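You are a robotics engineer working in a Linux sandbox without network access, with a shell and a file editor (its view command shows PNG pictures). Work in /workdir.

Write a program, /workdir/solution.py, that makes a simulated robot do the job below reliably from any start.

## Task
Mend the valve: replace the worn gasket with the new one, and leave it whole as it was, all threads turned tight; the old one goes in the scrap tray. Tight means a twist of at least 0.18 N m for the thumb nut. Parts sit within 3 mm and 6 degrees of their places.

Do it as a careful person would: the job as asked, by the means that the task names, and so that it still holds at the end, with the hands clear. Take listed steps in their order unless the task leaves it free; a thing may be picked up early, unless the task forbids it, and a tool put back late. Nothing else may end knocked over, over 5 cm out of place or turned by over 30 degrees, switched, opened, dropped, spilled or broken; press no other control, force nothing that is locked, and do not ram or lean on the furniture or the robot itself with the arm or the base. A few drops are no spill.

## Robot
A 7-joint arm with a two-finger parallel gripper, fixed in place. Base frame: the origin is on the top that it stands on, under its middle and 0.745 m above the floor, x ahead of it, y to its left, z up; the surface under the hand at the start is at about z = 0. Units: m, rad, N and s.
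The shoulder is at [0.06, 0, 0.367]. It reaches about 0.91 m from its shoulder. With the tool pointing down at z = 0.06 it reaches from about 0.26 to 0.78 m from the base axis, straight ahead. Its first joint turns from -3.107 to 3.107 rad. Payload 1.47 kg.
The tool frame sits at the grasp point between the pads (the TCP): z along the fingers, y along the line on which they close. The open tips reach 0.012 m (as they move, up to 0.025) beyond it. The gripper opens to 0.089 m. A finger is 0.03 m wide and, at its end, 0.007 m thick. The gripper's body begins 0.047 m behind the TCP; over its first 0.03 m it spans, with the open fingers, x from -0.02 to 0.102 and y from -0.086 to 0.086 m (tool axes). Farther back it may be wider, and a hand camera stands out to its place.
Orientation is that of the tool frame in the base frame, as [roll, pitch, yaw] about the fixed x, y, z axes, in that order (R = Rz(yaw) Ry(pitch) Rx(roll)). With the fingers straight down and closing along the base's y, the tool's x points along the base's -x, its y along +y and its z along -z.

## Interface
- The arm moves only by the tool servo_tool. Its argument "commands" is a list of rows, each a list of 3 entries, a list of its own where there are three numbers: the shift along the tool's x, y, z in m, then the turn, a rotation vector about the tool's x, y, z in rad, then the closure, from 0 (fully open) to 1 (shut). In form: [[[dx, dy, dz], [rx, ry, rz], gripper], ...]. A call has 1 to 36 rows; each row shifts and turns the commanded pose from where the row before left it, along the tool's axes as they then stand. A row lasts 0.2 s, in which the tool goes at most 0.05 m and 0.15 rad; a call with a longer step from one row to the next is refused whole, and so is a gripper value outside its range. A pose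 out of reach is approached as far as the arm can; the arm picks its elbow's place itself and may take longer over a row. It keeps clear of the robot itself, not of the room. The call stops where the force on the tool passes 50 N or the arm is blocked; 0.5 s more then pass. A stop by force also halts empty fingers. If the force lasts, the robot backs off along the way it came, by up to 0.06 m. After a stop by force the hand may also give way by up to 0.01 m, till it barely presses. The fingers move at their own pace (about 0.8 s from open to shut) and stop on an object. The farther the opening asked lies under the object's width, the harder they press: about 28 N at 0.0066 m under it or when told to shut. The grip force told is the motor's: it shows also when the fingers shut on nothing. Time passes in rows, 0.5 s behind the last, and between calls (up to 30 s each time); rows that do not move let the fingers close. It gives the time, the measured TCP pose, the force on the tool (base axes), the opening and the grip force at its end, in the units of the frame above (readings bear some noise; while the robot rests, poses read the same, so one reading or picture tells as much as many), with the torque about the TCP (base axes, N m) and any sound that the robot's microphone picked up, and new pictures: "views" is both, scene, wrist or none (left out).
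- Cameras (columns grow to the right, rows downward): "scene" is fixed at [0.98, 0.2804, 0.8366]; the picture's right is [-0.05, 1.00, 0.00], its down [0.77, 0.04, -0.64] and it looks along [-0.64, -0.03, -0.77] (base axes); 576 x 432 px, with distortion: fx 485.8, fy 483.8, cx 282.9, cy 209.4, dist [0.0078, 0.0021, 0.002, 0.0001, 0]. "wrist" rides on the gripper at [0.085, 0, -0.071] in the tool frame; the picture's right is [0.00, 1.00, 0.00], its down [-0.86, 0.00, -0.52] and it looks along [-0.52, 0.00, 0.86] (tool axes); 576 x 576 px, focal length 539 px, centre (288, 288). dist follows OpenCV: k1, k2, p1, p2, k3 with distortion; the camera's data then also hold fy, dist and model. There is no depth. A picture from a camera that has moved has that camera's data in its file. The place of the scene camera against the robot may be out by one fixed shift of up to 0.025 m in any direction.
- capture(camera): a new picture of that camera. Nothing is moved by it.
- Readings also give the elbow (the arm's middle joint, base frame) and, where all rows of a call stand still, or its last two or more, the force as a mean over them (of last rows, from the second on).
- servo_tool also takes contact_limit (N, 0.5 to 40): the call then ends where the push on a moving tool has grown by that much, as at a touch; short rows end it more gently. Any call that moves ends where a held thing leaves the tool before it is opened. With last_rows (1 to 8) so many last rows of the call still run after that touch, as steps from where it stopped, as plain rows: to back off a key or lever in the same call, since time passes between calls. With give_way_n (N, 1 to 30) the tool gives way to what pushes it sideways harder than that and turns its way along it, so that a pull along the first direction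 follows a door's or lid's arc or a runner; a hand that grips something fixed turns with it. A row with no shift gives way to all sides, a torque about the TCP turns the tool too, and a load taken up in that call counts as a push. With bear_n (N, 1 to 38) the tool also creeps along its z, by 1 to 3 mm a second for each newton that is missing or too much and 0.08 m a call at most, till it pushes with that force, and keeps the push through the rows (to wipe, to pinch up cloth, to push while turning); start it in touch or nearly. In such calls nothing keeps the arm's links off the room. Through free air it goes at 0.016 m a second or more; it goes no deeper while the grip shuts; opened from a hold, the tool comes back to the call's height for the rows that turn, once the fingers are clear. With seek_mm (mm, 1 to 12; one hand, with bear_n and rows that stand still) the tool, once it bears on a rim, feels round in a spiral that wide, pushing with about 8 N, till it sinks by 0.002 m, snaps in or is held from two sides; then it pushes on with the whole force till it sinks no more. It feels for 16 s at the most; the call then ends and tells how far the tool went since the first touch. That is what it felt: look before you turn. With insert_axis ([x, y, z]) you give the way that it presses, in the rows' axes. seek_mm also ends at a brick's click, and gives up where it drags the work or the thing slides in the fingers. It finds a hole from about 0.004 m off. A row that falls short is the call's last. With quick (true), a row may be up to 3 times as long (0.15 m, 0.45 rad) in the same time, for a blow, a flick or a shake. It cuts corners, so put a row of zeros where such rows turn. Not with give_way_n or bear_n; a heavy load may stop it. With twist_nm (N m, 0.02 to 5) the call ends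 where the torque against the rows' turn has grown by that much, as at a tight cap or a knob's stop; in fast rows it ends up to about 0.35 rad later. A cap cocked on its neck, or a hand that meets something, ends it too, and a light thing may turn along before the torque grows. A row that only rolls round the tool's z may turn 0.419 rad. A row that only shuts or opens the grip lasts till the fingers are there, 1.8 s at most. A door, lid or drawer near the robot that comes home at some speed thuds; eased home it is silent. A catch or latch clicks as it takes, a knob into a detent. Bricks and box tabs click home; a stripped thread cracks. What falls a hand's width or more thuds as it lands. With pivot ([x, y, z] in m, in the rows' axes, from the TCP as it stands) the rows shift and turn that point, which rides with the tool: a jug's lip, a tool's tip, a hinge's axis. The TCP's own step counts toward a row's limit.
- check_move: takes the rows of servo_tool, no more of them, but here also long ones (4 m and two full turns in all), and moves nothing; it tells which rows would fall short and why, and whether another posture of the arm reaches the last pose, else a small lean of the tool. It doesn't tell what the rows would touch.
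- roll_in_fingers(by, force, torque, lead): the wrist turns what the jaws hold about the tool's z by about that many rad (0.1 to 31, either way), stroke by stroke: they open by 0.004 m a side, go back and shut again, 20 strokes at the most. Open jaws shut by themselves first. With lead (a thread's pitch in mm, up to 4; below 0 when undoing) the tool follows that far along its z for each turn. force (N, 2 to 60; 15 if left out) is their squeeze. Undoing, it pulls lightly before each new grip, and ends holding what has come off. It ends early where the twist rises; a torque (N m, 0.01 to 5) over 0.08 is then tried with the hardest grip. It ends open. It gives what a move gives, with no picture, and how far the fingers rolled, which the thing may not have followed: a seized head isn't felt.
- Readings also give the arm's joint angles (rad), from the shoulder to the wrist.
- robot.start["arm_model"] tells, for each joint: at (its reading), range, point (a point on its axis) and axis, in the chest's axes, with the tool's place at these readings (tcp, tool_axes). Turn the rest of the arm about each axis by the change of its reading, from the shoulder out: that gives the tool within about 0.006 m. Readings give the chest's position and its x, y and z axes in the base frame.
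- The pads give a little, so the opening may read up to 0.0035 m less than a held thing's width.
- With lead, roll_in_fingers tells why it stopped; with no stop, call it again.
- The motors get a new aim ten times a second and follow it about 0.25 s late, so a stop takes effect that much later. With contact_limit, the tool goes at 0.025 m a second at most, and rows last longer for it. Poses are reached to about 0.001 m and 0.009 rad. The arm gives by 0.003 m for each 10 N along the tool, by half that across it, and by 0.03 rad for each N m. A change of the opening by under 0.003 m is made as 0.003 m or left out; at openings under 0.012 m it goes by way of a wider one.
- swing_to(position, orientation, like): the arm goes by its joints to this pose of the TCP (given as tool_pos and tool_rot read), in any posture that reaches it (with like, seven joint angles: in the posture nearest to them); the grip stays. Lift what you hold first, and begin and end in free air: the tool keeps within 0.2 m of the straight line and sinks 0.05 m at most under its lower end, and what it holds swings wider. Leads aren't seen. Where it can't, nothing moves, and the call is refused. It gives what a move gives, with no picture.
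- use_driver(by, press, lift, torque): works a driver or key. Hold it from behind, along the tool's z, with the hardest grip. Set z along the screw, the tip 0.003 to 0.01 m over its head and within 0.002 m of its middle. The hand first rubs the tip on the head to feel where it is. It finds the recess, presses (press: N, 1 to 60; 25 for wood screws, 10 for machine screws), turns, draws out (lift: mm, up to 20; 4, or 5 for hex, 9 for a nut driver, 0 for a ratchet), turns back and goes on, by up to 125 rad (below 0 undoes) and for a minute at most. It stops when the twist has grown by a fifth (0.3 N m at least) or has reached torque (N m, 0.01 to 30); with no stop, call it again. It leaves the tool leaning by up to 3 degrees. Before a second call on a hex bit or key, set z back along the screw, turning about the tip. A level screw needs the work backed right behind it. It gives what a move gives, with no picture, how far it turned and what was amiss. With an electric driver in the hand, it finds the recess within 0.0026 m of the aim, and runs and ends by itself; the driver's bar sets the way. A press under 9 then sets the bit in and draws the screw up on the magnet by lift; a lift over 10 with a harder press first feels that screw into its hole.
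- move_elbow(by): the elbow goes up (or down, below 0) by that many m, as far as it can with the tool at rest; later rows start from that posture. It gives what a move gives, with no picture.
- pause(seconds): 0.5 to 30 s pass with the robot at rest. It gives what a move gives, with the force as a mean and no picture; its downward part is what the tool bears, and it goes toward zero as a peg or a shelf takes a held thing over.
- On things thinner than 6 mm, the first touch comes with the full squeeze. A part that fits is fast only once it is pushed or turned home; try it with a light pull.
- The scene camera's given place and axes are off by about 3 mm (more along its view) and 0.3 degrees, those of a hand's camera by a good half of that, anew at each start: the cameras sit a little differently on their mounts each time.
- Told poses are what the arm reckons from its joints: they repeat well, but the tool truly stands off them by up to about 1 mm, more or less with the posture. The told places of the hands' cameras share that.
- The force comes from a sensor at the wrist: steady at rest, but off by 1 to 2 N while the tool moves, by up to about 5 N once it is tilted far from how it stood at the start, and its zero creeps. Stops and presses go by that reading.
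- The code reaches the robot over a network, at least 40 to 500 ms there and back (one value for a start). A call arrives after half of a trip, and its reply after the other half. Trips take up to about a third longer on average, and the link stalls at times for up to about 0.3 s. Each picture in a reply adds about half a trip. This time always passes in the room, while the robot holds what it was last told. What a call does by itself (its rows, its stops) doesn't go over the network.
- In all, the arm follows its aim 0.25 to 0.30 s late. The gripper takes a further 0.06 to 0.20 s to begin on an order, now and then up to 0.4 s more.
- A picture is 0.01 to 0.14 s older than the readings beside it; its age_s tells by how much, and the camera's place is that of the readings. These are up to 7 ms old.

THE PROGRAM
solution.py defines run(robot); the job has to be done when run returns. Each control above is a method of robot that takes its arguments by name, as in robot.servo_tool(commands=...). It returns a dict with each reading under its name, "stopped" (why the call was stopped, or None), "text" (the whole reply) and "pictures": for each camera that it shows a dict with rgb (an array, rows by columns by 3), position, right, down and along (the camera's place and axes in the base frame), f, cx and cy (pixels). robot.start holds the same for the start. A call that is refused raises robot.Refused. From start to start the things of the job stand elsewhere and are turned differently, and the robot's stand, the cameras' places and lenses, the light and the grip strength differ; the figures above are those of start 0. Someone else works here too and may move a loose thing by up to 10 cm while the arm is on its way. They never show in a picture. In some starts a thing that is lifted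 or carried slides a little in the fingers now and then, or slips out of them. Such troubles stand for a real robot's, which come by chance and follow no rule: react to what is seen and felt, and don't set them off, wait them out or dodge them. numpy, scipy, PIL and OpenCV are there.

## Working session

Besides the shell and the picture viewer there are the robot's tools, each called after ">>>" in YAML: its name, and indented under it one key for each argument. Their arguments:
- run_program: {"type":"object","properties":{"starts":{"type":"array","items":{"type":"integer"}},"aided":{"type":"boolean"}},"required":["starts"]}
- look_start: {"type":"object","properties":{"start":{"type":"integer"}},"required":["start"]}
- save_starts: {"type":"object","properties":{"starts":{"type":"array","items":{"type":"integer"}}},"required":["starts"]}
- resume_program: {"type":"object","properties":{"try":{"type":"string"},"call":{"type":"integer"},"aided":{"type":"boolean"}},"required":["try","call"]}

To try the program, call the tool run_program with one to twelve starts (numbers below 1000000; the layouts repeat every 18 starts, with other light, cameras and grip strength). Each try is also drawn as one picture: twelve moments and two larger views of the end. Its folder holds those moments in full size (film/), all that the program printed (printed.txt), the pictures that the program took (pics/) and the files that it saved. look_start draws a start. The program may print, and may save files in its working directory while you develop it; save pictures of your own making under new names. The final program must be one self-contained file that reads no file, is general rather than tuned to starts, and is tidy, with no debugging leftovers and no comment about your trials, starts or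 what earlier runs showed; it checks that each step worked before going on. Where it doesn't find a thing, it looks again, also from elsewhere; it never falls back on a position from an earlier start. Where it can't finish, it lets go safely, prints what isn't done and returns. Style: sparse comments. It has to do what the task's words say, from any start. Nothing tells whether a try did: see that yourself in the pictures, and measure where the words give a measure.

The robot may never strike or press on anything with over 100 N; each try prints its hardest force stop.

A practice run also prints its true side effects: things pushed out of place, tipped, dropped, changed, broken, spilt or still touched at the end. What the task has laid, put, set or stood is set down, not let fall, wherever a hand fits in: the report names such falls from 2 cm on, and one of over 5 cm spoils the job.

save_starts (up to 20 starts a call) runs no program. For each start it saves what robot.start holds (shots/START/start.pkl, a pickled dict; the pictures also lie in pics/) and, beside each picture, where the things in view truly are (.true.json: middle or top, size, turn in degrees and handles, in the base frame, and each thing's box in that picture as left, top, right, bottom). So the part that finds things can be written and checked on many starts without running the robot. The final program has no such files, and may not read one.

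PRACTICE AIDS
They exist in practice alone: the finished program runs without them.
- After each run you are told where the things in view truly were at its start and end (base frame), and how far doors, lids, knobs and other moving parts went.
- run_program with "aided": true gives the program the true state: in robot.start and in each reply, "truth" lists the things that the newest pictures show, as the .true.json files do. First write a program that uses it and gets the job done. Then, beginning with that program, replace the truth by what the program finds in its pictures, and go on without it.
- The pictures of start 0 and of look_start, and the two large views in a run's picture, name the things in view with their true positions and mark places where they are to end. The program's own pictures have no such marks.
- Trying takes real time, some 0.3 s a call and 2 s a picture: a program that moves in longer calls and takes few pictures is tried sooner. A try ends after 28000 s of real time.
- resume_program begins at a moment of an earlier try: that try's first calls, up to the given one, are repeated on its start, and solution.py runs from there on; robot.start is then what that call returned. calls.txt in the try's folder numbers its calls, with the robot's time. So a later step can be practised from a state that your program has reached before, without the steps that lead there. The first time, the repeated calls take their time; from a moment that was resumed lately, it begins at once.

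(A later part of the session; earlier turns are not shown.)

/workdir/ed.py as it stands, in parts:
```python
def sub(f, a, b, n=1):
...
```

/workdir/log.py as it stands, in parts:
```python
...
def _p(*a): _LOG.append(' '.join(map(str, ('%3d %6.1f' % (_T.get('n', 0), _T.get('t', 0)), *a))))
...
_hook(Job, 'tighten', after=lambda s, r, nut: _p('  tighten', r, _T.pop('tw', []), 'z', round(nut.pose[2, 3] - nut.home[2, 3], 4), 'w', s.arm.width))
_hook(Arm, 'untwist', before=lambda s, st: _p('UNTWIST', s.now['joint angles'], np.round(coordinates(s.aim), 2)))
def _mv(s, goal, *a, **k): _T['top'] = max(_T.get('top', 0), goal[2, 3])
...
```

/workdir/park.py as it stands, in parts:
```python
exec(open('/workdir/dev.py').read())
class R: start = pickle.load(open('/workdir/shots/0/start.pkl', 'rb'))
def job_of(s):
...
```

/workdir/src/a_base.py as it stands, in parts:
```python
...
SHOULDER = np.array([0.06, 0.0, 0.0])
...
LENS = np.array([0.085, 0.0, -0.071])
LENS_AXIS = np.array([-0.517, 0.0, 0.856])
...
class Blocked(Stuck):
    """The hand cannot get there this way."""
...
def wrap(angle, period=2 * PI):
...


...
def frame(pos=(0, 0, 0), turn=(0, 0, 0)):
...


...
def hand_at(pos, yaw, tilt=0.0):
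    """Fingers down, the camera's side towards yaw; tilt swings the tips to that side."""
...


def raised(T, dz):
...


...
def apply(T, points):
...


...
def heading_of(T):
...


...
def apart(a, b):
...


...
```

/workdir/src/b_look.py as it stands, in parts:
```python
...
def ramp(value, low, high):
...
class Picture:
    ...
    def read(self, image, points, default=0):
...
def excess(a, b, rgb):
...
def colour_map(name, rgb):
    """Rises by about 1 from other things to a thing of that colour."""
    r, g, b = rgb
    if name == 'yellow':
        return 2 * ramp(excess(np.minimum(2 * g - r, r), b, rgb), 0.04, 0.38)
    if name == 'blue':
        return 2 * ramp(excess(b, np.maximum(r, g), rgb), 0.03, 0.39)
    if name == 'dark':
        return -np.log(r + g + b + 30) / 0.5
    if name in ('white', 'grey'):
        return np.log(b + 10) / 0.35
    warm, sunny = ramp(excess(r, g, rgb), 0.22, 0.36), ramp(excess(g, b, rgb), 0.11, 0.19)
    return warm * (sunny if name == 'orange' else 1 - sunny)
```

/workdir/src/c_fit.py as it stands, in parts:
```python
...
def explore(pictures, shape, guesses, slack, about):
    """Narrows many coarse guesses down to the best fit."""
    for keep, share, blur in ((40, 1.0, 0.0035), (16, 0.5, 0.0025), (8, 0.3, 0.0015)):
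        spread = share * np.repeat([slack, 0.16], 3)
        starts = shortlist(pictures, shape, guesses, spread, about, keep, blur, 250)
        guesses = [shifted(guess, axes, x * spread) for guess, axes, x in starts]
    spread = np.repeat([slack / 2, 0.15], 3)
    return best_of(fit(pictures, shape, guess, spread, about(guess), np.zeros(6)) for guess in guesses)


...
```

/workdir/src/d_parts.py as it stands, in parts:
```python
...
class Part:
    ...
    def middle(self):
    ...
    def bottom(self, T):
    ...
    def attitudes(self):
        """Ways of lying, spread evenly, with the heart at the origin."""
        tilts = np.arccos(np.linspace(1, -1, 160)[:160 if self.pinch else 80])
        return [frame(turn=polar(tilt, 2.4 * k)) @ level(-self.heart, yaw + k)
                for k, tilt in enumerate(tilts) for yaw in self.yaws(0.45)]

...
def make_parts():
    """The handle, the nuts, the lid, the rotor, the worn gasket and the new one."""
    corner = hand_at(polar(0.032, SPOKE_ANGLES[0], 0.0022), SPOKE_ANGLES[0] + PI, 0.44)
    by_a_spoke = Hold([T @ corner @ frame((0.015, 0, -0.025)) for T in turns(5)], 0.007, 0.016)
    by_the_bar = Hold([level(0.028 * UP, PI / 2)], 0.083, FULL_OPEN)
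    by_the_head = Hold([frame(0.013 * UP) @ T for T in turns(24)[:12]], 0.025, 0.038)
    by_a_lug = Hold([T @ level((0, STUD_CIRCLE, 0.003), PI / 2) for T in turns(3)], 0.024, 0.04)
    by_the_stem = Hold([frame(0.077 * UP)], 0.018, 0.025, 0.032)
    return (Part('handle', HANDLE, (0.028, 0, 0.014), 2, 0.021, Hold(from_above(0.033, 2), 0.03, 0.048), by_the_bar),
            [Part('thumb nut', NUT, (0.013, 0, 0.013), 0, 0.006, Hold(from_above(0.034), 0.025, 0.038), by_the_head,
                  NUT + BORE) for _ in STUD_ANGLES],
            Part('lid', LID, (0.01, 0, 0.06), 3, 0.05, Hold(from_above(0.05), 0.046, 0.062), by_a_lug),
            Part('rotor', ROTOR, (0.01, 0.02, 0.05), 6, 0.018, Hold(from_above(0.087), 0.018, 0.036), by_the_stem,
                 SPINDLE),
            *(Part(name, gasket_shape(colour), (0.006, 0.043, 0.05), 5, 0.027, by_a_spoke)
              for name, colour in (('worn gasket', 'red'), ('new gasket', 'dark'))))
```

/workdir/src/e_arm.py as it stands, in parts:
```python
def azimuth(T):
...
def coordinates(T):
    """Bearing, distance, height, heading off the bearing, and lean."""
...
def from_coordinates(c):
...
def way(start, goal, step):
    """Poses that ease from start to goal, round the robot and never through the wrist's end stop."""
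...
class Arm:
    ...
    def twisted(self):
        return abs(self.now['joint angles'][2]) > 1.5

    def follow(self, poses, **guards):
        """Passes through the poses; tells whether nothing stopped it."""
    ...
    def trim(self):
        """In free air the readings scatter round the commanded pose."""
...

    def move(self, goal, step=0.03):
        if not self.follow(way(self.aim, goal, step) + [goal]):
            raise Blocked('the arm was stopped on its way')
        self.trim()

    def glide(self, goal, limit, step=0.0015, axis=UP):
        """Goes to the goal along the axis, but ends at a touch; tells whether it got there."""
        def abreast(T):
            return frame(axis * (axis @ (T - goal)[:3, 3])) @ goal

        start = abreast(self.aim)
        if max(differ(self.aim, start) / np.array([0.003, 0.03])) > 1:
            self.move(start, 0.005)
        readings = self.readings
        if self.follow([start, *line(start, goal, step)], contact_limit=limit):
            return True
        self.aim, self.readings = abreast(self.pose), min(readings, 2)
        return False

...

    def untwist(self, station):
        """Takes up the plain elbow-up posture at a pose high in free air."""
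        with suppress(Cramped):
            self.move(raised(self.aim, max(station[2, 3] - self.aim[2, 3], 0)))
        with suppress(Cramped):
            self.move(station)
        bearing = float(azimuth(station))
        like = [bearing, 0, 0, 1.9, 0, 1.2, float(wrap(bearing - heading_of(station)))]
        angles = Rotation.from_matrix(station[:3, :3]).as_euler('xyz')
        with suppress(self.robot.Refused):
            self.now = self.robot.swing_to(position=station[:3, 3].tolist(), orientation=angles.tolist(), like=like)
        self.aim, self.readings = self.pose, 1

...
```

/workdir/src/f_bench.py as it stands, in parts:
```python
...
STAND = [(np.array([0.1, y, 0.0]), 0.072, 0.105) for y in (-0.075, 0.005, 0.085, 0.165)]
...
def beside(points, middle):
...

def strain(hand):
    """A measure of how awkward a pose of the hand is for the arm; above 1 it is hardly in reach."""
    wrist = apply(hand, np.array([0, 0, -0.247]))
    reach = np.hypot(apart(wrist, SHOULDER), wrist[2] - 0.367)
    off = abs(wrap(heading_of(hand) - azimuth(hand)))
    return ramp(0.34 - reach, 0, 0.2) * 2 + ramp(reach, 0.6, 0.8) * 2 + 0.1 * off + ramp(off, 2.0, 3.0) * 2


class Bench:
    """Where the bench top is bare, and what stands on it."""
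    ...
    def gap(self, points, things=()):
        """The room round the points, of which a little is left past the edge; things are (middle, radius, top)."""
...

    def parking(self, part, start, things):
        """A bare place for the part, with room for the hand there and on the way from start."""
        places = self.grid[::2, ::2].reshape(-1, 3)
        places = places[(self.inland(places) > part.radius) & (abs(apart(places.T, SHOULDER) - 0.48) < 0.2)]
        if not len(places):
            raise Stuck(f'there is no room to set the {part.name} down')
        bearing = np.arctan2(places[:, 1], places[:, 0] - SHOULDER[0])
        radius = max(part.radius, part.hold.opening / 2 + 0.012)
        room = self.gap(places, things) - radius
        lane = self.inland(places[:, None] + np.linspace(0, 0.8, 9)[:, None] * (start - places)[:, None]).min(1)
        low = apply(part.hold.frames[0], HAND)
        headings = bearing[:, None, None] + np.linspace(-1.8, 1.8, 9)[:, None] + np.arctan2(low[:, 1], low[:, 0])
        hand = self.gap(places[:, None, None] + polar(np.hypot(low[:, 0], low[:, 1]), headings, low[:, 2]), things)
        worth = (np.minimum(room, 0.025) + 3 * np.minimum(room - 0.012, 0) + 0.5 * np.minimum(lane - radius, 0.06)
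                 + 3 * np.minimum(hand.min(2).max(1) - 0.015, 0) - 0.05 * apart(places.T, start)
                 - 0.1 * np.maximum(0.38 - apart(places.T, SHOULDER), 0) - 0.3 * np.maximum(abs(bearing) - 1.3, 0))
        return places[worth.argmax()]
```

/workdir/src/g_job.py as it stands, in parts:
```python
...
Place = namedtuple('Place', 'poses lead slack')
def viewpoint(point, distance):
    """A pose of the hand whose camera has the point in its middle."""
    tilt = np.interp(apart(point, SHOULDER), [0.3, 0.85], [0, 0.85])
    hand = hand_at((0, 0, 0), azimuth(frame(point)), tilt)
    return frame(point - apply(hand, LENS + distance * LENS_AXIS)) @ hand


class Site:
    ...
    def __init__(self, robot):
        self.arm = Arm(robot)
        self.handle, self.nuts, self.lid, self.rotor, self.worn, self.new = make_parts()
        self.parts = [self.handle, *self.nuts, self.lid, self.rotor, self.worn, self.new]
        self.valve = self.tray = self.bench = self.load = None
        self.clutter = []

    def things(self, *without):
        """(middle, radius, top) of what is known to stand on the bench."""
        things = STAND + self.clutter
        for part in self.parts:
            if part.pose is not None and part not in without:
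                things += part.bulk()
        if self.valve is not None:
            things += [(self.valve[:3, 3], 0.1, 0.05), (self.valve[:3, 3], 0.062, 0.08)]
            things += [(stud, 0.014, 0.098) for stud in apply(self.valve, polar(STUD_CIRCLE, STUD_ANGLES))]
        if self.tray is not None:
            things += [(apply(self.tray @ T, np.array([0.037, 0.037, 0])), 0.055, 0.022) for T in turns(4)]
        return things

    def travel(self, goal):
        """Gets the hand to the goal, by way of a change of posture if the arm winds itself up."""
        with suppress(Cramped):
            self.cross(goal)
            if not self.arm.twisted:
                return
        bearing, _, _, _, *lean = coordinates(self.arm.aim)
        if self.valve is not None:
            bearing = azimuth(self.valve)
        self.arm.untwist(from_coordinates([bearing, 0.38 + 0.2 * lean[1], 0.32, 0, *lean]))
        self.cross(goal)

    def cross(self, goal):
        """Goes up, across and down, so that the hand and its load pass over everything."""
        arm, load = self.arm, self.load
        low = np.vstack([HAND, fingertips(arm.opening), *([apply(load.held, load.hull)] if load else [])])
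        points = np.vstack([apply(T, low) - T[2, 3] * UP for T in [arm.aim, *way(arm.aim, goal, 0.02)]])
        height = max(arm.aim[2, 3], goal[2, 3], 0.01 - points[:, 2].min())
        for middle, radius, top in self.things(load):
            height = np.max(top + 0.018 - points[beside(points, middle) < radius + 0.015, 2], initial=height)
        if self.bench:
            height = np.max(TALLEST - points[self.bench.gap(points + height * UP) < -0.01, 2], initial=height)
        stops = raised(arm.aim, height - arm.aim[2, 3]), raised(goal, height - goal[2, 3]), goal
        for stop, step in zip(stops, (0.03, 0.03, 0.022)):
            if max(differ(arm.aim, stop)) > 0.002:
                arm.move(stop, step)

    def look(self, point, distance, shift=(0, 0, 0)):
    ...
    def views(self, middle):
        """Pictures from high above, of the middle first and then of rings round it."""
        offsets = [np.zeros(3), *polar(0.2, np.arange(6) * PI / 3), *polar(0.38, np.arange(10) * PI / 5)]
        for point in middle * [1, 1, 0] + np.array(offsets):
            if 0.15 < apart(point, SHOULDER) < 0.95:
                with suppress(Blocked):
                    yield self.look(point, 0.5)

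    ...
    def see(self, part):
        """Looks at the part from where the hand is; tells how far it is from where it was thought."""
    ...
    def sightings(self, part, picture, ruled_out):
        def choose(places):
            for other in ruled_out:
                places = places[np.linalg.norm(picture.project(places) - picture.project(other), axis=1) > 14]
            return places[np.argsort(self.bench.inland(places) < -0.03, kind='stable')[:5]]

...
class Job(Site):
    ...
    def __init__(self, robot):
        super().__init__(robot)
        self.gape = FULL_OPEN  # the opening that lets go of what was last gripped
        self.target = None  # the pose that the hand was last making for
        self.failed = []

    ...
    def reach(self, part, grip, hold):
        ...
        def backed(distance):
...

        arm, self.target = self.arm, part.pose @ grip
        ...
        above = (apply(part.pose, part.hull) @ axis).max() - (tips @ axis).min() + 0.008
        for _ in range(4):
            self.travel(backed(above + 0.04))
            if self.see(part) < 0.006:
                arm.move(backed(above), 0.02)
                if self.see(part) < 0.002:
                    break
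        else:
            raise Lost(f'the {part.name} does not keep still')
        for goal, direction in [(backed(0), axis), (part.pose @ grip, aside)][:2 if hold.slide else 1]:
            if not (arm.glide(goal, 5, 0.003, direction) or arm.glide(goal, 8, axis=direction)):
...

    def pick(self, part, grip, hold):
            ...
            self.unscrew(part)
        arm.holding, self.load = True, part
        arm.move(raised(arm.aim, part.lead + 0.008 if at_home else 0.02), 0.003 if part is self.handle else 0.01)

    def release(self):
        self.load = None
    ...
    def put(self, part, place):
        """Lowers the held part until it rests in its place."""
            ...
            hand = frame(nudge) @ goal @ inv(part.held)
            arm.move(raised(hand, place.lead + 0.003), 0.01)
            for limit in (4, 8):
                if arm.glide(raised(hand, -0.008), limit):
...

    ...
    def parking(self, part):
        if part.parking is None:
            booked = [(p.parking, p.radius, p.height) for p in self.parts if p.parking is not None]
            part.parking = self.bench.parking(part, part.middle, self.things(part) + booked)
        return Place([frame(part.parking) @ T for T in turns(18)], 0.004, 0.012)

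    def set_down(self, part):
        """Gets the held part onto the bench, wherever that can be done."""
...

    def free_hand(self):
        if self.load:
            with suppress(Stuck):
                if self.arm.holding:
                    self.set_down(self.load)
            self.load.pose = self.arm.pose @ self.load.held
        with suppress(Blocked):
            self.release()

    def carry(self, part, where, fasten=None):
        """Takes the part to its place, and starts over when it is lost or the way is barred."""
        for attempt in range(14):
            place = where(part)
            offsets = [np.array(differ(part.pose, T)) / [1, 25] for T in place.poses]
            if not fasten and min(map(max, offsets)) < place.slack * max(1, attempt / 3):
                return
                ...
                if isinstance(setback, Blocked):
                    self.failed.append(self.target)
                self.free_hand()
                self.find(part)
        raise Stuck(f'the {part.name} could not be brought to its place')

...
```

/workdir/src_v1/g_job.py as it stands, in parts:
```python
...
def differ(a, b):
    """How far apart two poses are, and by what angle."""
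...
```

```bash
cd /workdir && cat > /tmp/e.py <<'EOF'
import sys; sys.path.append('/workdir')
from ed import sub
sub('b', """    if name == 'dark':
        return -np.log(r + g + b + 30) / 0.5
""", """    if name == 'dark':
        return -np.log(r + g + b + 30) / 0.5
    if name == 'black':  # shadows on the bench keep its warm hue
        dark = colour_map('dark', rgb)
        return (dark - np.median(dark)) * (1 - ramp(excess(r, b, rgb), 0.13, 0.28))
""")
sub('d', "('new gasket', 'dark')", "('new gasket', 'black')")
sub('d', "[:160 if self.pinch else 80]", "[:160 if self.pinch else 40]")
sub('c', """    for keep, share, blur in ((40""", """    first = guesses[0]
    for keep, share, blur in ((40""")
sub('c', "np.zeros(6)) for guess in guesses)", "np.zeros(6)) for guess in [first, *guesses])")
# arm
sub('e', """        return abs(self.now['joint angles'][2]) > 1.5
""", """        joints = self.now['joint angles']
        return abs(wrap(joints[2])) > 1.2 or abs(wrap(joints[4])) > 2.0
""")
sub('e', """    def move(self, goal, step=0.03):
        if not self.follow(way(self.aim, goal, step) + [goal]):
            raise Blocked('the arm was stopped on its way')
        self.trim()
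""", """    def move(self, goal, step=0.03, **guards):
        if not self.follow(way(self.aim, goal, step) + [goal], **guards):
            raise Blocked('the arm was stopped on its way')
        self.trim()

    def approach(self, goal):
        self.move(goal, 0.01, contact_limit=15)
""")
sub('e', "            self.move(start, 0.005)\n", "            self.approach(start)\n")
sub('e', '''    def untwist(self, station):
        """Takes up the plain elbow-up posture at a pose high in free air."""
''', '''    def untwist(self, bearing):
        """Takes up the plain elbow-up posture, high in free air at that bearing."""
        lean = coordinates(self.aim)[4:]
        station = from_coordinates([bearing, 0.45 + 0.2 * lean[1], 0.37, 0, *lean])
''')
sub('e', """        bearing = float(azimuth(station))
        like = [bearing, 0, 0, 1.9, 0, 1.2, float(wrap(bearing - heading_of(station)))]
""", """        like = [float(bearing), 0, 0, 1.9, 0, 1.2, 0]
""")
# bench
sub('f', "def parking(self, part, start, things):", "def parking(self, part, things, shunned):")
sub('f', '''"""A bare place for the part, with room for the hand there and on the way from start."""
        places =''', '''"""A bare place for the part, with room for the hand there and on the way, and off the shunned points."""
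        start, places = part.middle,''')
sub('f', """        return places[worth.argmax()]""", """        for point in shunned:
            worth -= 0.015 * (beside(places, point) < 0.04)
        return places[worth.argmax()]""")
# job
sub('g', '''    """A pose of the hand whose camera has the point in its middle."""
    tilt = np.interp(apart(point, SHOULDER), [0.3, 0.85], [0, 0.85])
    hand = hand_at((0, 0, 0), azimuth(frame(point)), tilt)
    return frame(point - apply(hand, LENS + distance * LENS_AXIS)) @ hand
''', '''    """An easy pose of the hand whose camera has the point in its middle."""
    def leaning(tilt):
        return hand_at(point, azimuth(frame(point)), tilt) @ frame(-LENS - distance * LENS_AXIS)

    return leaning(min(np.arange(-0.2, 1.25, 0.1), key=lambda tilt: strain(leaning(tilt)) + 0.3 * abs(tilt - 0.3)))
''')
sub('g', "        self.clutter = []\n", "")
sub('g', "things = STAND + self.clutter", "things = list(STAND)")
sub('g', '''        """Gets the hand to the goal, by way of a change of posture if the arm winds itself up."""
        with suppress(Cramped):
            self.cross(goal)
            if not self.arm.twisted:
                return
        bearing, _, _, _, *lean = coordinates(self.arm.aim)
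        if self.valve is not None:
            bearing = azimuth(self.valve)
        self.arm.untwist(from_coordinates([bearing, 0.38 + 0.2 * lean[1], 0.32, 0, *lean]))
        self.cross(goal)
''', '''        """Gets the hand to the goal, by way of a change of posture if the arm has wound itself up."""
        try:
            self.cross(goal)
        except Cramped:
            self.arm.untwist(azimuth(goal))
            self.cross(goal)
''')
sub('g', """        stops = raised(arm.aim, height - arm.aim[2, 3]), raised(goal, height - goal[2, 3]), goal
        for stop, step in zip(stops, (0.03, 0.03, 0.022)):
            if max(differ(arm.aim, stop)) > 0.002:
                arm.move(stop, step)
""", """        stops = raised(arm.aim, height - arm.aim[2, 3]), raised(goal, height - goal[2, 3]), goal
        for stop, go in zip(stops, (arm.move, arm.move, arm.approach)):
            if max(differ(arm.aim, stop)) > 0.002:
                go(stop)
""")
sub('g', """            if 0.15 < apart(point, SHOULDER) < 0.95:
""", """            if within_reach(point):
""")
sub('f', """def strain(hand):""", """def within_reach(points):
    return (points[..., 0] > -0.1) & (abs(beside(points, SHOULDER) - 0.53) < 0.38)


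def strain(hand):""")
sub('g', """            for other in ruled_out:
                places =""", """            places = places[within_reach(places)]
            for other in ruled_out:
                places =""")
sub('g', """        for _ in range(4):
            self.travel(backed(above + 0.04))
            if self.see(part) < 0.006:
                arm.move(backed(above), 0.02)
""", """        self.travel(backed(above + 0.04))
        if arm.twisted:
            arm.untwist(azimuth(self.target))
        for _ in range(4):
            self.travel(backed(above + 0.04))
            if self.see(part) < 0.006:
                arm.approach(backed(above))
""")
sub('g', """        arm.holding, self.load = True, part
        arm.move(raised(arm.aim, part.lead + 0.008 if at_home else 0.02), 0.003 if part is self.handle else 0.01)
""", """        arm.holding, self.load = True, part
        self.origin = Place([part.pose], part.lead if at_home else 0.012, 0.0)
        arm.move(raised(arm.aim, self.origin.lead + 0.008), 0.003 if part is self.handle else 0.01)
""")
sub('g', "            arm.move(raised(hand, place.lead + 0.003), 0.01)\n", "            arm.approach(raised(hand, place.lead + 0.003))\n")
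sub('g', """            booked = [(p.parking, p.radius, p.height) for p in self.parts if p.parking is not None]
            part.parking = self.bench.parking(part, part.middle, self.things(part) + booked)
""", """            booked = [(p.parking, p.radius, p.height) for p in self.parts if p.parking is not None and p.habit is None]
            part.parking = self.bench.parking(part, self.things(part) + booked, [T[:3, 3] for T in self.failed])
""")
s = open('/workdir/src/g_job.py').read()
a, b = s.index("    def set_down(self, part):"), s.index("    def carry(")
s = s[:a] + '''    def free_hand(self):
        """Puts what is held back where it came from, or else down where it is, and lets go."""
        arm, part = self.arm, self.load
        with suppress(Stuck):
            try:
                if arm.holding:
                    self.put(part, self.origin)
            except Blocked:
                arm.glide(raised(arm.aim, -part.bottom(arm.aim @ part.held)), 4, 0.004)
        if part:
            part.pose = arm.pose @ part.held
        with suppress(Blocked):
            self.release()

''' + s[b:]
open('/workdir/src/g_job.py', 'w').write(s)
sub('g', """                    self.failed.append(self.target)
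""", """                    self.failed.append(self.target)
                    part.parking = None
""")
sub('g', """        self.target = None  # the pose that the hand was last making for
""", """        self.origin = None  # the place from which the load was taken
        self.target = None  # the pose that the hand was last making for
""")
sub('log.py', "before=lambda s, st: _p('UNTWIST'", "before=lambda s, st: _p('UNTWIST' + ' LOADED' * s.holding")
EOF
python3 /tmp/e.py && ./mk.sh && grep -n -A12 "def parking" src/f_bench.py | head -8 && cat > t11.py <<'EOF'
exec(open('/workdir/park.py').read().split("if __name__")[0])
for r in (0.15, 0.2, 0.3, 0.45, 0.6, 0.75, 0.9):
    print(r, [(np.round(coordinates(h)[[1, 2, 5]], 2).tolist(), round(float(strain(h)), 2)) for h in (viewpoint(SHOULDER + [r, 0, 0], d) for d in (0.28, 0.5))])
for s in range(18):
    j, ps = job_of(s)
    j.bench = Bench(j.valve, ps, j.things())
    out = []
    for part in (j.lid, j.rotor, j.handle, *j.nuts):
        booked = [(p.parking, p.radius, p.height) for p in j.parts if p.parking is not None]
        j.parking(part)
        out.append(round(1000 * float(j.bench.gap(part.parking, j.things(part) + booked) - part.radius)))
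    print(s, out, end=' | ')
EOF
python3 t11.py
```

```text
1563 solution.py
99:    def parking(self, part, things, shunned):
100-        """A bare place for the part, with room for the hand there and on the way, and off the shunned points."""
101-        start, places = part.middle, self.grid[::2, ::2].reshape(-1, 3)
102-        places = places[(self.inland(places) > part.radius) & (abs(apart(places.T, SHOULDER) - 0.48) < 0.2)]
103-        if not len(places):
104-            raise Stuck(f'there is no room to set the {part.name} down')
105-        bearing = np.arctan2(places[:, 1], places[:, 0] - SHOULDER[0])
106-        radius = max(part.radius, part.hold.opening / 2 + 0.012)
0.15 [([0.24, 0.15, -0.2], 0.47), ([0.29, 0.37, 0.1], 0.0)]
0.2 [([0.29, 0.15, -0.2], 0.0), ([0.3, 0.38, 0.2], 0.0)]
0.3 [([0.36, 0.17, 0.0], 0.0), ([0.36, 0.39, 0.3], 0.0)]
0.45 [([0.46, 0.18, 0.3], 0.0), ([0.51, 0.39, 0.3], 0.0)]
0.6 [([0.61, 0.18, 0.3], 0.0), ([0.62, 0.4, 0.4], 0.0)]
0.75 [([0.7, 0.17, 0.6], 0.0), ([0.69, 0.39, 0.6], 0.0)]
0.9 [([0.79, 0.14, 1.0], 0.0), ([0.73, 0.36, 0.9], 0.0)]
0 [-1, 21, 28, 43, 38, 9] | 1 [13, 19, 30, 42, 43, 33] | 2 [20, 21, 19, 35, 42, 42] | 3 [11, 25, 27, 35, 42, 43] | 4 [11, 27, 18, 35, 35, 22] | 5 [24, 21, 28, 44, 41, 43] | 6 [22, 30, 28, 33, 32, 32] | 7 [16, 27, 24, 44, 41, 43] | 8 [8, 28, 28, 47, 35, 32] | 9 [12, 28, 28, 41, 43, 32] | 10 [11, 20, 23, 38, 45, 28] | 11 [27, 28, 25, 42, 47, 37] | 12 [11, 29, 25, 29, 42, 44] | 13 [8, 20, 21, 42, 45, 27] | 14 [11, 18, 24, 43, 23, 35] | 15 [26, 25, 30, 42, 42, 48] | 16 [10, 26, 20, 35, 24, 43] | 17 [21, 28, 25, 27, 39, 28] | 
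```

```bash
cd /workdir && ls && wc -l src/*.py && cat mk.sh && cat log.py
```

```text
__pycache__
a.txt
all.txt
b.txt
dev.py
drop.py
drops.py
e1.py
e2.py
e3.py
ed.py
ev.py
good1.py
kin.py
lastpics.py
lib.py
log.py
mk.sh
mont.py
park.py
pics
puts.py
runs
shots
slides.py
solution.py
src
src_v1
start0
t1.py
t10.py
t11.py
t2.py
t3.py
t4.py
t5.py
t6.py
t7.py
t8.py
t9.py
viz.py
x.py
  118 src/a_base.py
   98 src/b_look.py
  219 src/c_fit.py
  237 src/d_parts.py
  161 src/e_arm.py
  117 src/f_bench.py
  515 src/g_job.py
 1465 total
#!/bin/sh
cd /workdir
if [ "$1" = final ]; then cat src/*.py > solution.py; else cat src/*.py log.py $1 > solution.py; fi
python3 -m py_compile solution.py && wc -l solution.py


# ---- development log ----
import time as _time
_T = {}
def _show(T):
    return '%s %s' % (np.round(T[:3, 3] * 1000, 1).tolist(), np.round(np.degrees([T[2, 1], -T[2, 0], yaw_of(T)]), 1).tolist())
_NAMES = {'handle': 'valve handle', 'lid': 'valve lid', 'rotor': 'valve rotor'}
def _truth(part, pose):
    ts = [t for t in _T.get('now', []) if t['name'] == _NAMES.get(part.name, part.name) and 'centre' in t]
    if not ts: return ''
    t = min(ts, key=lambda t: apart(t['centre'], pose[:3, 3]))
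    c = np.array(t['centre'], float)
    mine = apply(pose, np.array([0, 0, part.height / 2]))
    if part.name == 'lid': mine = mine + polar(0.014, np.radians(t['yaw'] + 90))
    dy = np.degrees(wrap(yaw_of(pose) - np.radians(t['yaw']), 2 * PI / 5 if part.fold == 5 else 2 * PI)) if part.fold else 0
    return '| true %s yaw %s tilt %s err %s dyaw %.1f' % (t['centre'], t['yaw'], t['tilt'], np.round((mine - c) * 1000, 1).tolist(), dy)
class _Robot:
    def __init__(self, robot): self._r = robot; self.n = 0
    def __getattr__(self, name):
        f = getattr(self._r, name)
        if name in ('start', 'Refused'): return f
        def call(**kw):
            self.n += 1; _T['n'] = self.n
            try:
                o = f(**kw)
            except self._r.Refused as e:
                self.n -= 1; _p('REFUSED', name, str(e)[:300]); raise
            if 'time_s' in o: _T['t'] = o['time_s']
            if name == 'capture' and 'truth' in o: _T['now'] = o['truth']
            heard = [l for l in o['text'].split('\n') if 'heard' in l]
            heard += [l for l in o['text'].split('\n') if 'out of reach' in l]
            if name == 'swing_to': _p('SWING', o['joint angles'])
            if name != 'capture' and (o.get('stopped') or heard):
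                _p('   ', name, {k: v for k, v in kw.items() if k != 'commands'}, 'z', o['tool_pos'][2], 'F', o['force'], 'T', o['wrist_torque'][2], 'w', o['gripper_width'], heard, (o.get('stopped') or '').replace('the force on the tool changed by as much as was asked', 'touch').replace('the commanded pose', 'cp')[:90])
            return o
        return call
_LOG = []
def _p(*a): _LOG.append(' '.join(map(str, ('%3d %6.1f' % (_T.get('n', 0), _T.get('t', 0)), *a))))
def _hook(cls, name, before=None, after=None):
    f = getattr(cls, name, None)
    if f is None: return
    def g(self, *a, **k):
        if before: before(self, *a, **k)
        r = f(self, *a, **k)
        if after: after(self, r, *a, **k)
        return r
    setattr(cls, name, g)
_PICS = []
def _pic(s, p, *a, **k):
    p.index = len(_PICS)
    _PICS.append(dict(n=_T['n'], eye=p.eye, hand=p.hand, opening=p.opening, balance=p.balance, truth=_T.get('now'), matches=[]))
_hook(Arm, 'picture', after=_pic)
def _m(self, r, part, picture, *a, **k):
    _T.setdefault('q', []).append(round(float(r.quality), 2)); _T['pic'] = picture.index
    _PICS[picture.index]['matches'].append((part.name, a, tuple(r), self.valve))
def _q(): return '#%d %s' % (_T.get('pic', 0), _T.pop('q', []))
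_hook(Site, 'match', after=_m)
_hook(Site, 'see', after=lambda s, r, part, *a, **k: _p('  see', part.name, _q(), 'shift %.1f' % (r * 1000), _show(part.pose), _truth(part, part.pose)))
def _ih(s, part): _T['held'] = part.held
_hook(Site, 'see_in_hand', before=_ih, after=lambda s, r, part: _p('  hand', part.name, _q(), 'chg', _show(inv(_T['held']) @ part.held), 'w', s.arm.width, s.arm.now['grip_force'], _truth(part, part.pose)))
_hook(Site, 'find', before=lambda s, part, *a, **k: _p('FIND', part.name), after=lambda s, r, part, *a, **k: _p('  found', _q(), _show(part.pose), 'lean %.0f' % np.degrees(lean_of(part.pose)), _truth(part, part.pose)))
_hook(Site, 'examine', before=lambda s, part, rough: _p('  EXAMINE', part.name, _show(rough), 'lean %.0f' % np.degrees(lean_of(rough)), _truth(part, rough)), after=lambda s, r, part, rough: _p('  examined', r))
def _mo(part, r, pictures, guesses, valve):
    _p('    make_out', len(pictures), 'q %.2f' % r.quality, r.pose is not None and (_show(r.pose), 'lean %.0f' % np.degrees(lean_of(r.pose)), 'bottom %.1f' % (1000 * part.bottom(r.pose))), '#', [p.index for p in pictures])
_hook(Part, 'make_out', after=_mo)
_hook(Job, 'carry', before=lambda s, part, *a, **k: _p('CARRY', part.name))
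_hook(Job, 'turn_over', before=lambda s, part: _p('TURNOVER', part.name), after=lambda s, r, part: _p('  turned', _show(part.pose), 'lean %.0f' % np.degrees(lean_of(part.pose)), 'hand', np.round(coordinates(s.target), 2)))
_hook(Job, 'reach', before=lambda s, part, grip, hold: _p('  reach', part.name, np.round(coordinates(part.pose @ grip), 2), 'awk %.2f' % s.awkward(part.pose @ grip, hold.opening, s.round_about(part, part.pose))))
_hook(Job, 'start_thread', after=lambda s, r, nut: _p('  thread taken'))
_hook(Job, 'unscrew', after=lambda s, r, nut: _p('  unscrewed', round((nut.pose[2, 3] - nut.home[2, 3]) * 1000, 1)))
_hook(Job, 'put', after=lambda s, r, part, *a, **k: _p('  put', _show(part.pose), 'home', part.home is not None and _show(part.home), 'q', s.arm.now['joint angles']))
_hook(Job, 'plan', after=lambda s, r: _p('valve', _show(s.valve), 'lens', np.round(s.arm.mount[:3, 3] * 1000, 1), 'tray', _show(s.tray), 'new', _show(s.new.pose), 'park', [np.round(apply(inv(s.valve), p.parking)[:2], 2).tolist() for p in s.parts[:6]]))
def _tw(s, r, angle, *a, **k):
    if abs(angle) < 0.2: _T.setdefault('tw', []).append(s.twist)
_hook(Arm, 'roll', after=_tw)
_hook(Job, 'tighten', after=lambda s, r, nut: _p('  tighten', r, _T.pop('tw', []), 'z', round(nut.pose[2, 3] - nut.home[2, 3], 4), 'w', s.arm.width))
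_hook(Arm, 'untwist', before=lambda s, st: _p('UNTWIST' + ' LOADED' * s.holding, s.now['joint angles'], np.round(coordinates(s.aim), 2)))
def _mv(s, goal, *a, **k): _T['top'] = max(_T.get('top', 0), goal[2, 3])
_hook(Arm, 'move', before=_mv)
_hook(Site, 'travel', before=lambda s, g: _T.update(top=0), after=lambda s, r, g: _p('    at', np.round(coordinates(g)[[0, 1, 2, 3, 5]], 2), 'over %.2f' % _T['top'], np.round(s.arm.now['joint angles'], 2)))
def _exi(self, *a):
    _p('RAISE', type(self).__name__.upper(), *a); Exception.__init__(self, *a)
    if 'slipped' in a[0] and 'truth' in _T['robot'].start:
        for cam in 'scene', 'wrist':
            _p('   seen', cam, [(t['name'], t['centre'], t['yaw'], t['tilt']) for t in _T['robot'].capture(camera=cam)['truth'] if 'centre' in t and 'tray' not in t['name'] and t['name'] != 'leaflet'])
            _PICS.append(dict(n=_T['n'], truth=_T['now']))
Stuck.__init__ = _exi
_run = run
def run(robot):
    t0 = _time.process_time(); _T['robot'] = robot
    try:
        _run(_Robot(robot))
    finally:
        import pickle; pickle.dump(_PICS, open('pics.pkl', 'wb'))
        _p('END cpu', round(_time.process_time() - t0))
        open('log.txt', 'w').write('\n'.join(_LOG) + '\n')
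    print(_LOG[-1], {k: n for k in ('FIND', 'UNTWIST', 'BLOCKED', 'CRAMPED', 'slipped', 'TURNOVER', 'REFUSED') if (n := sum(k in l for l in _LOG))})
```

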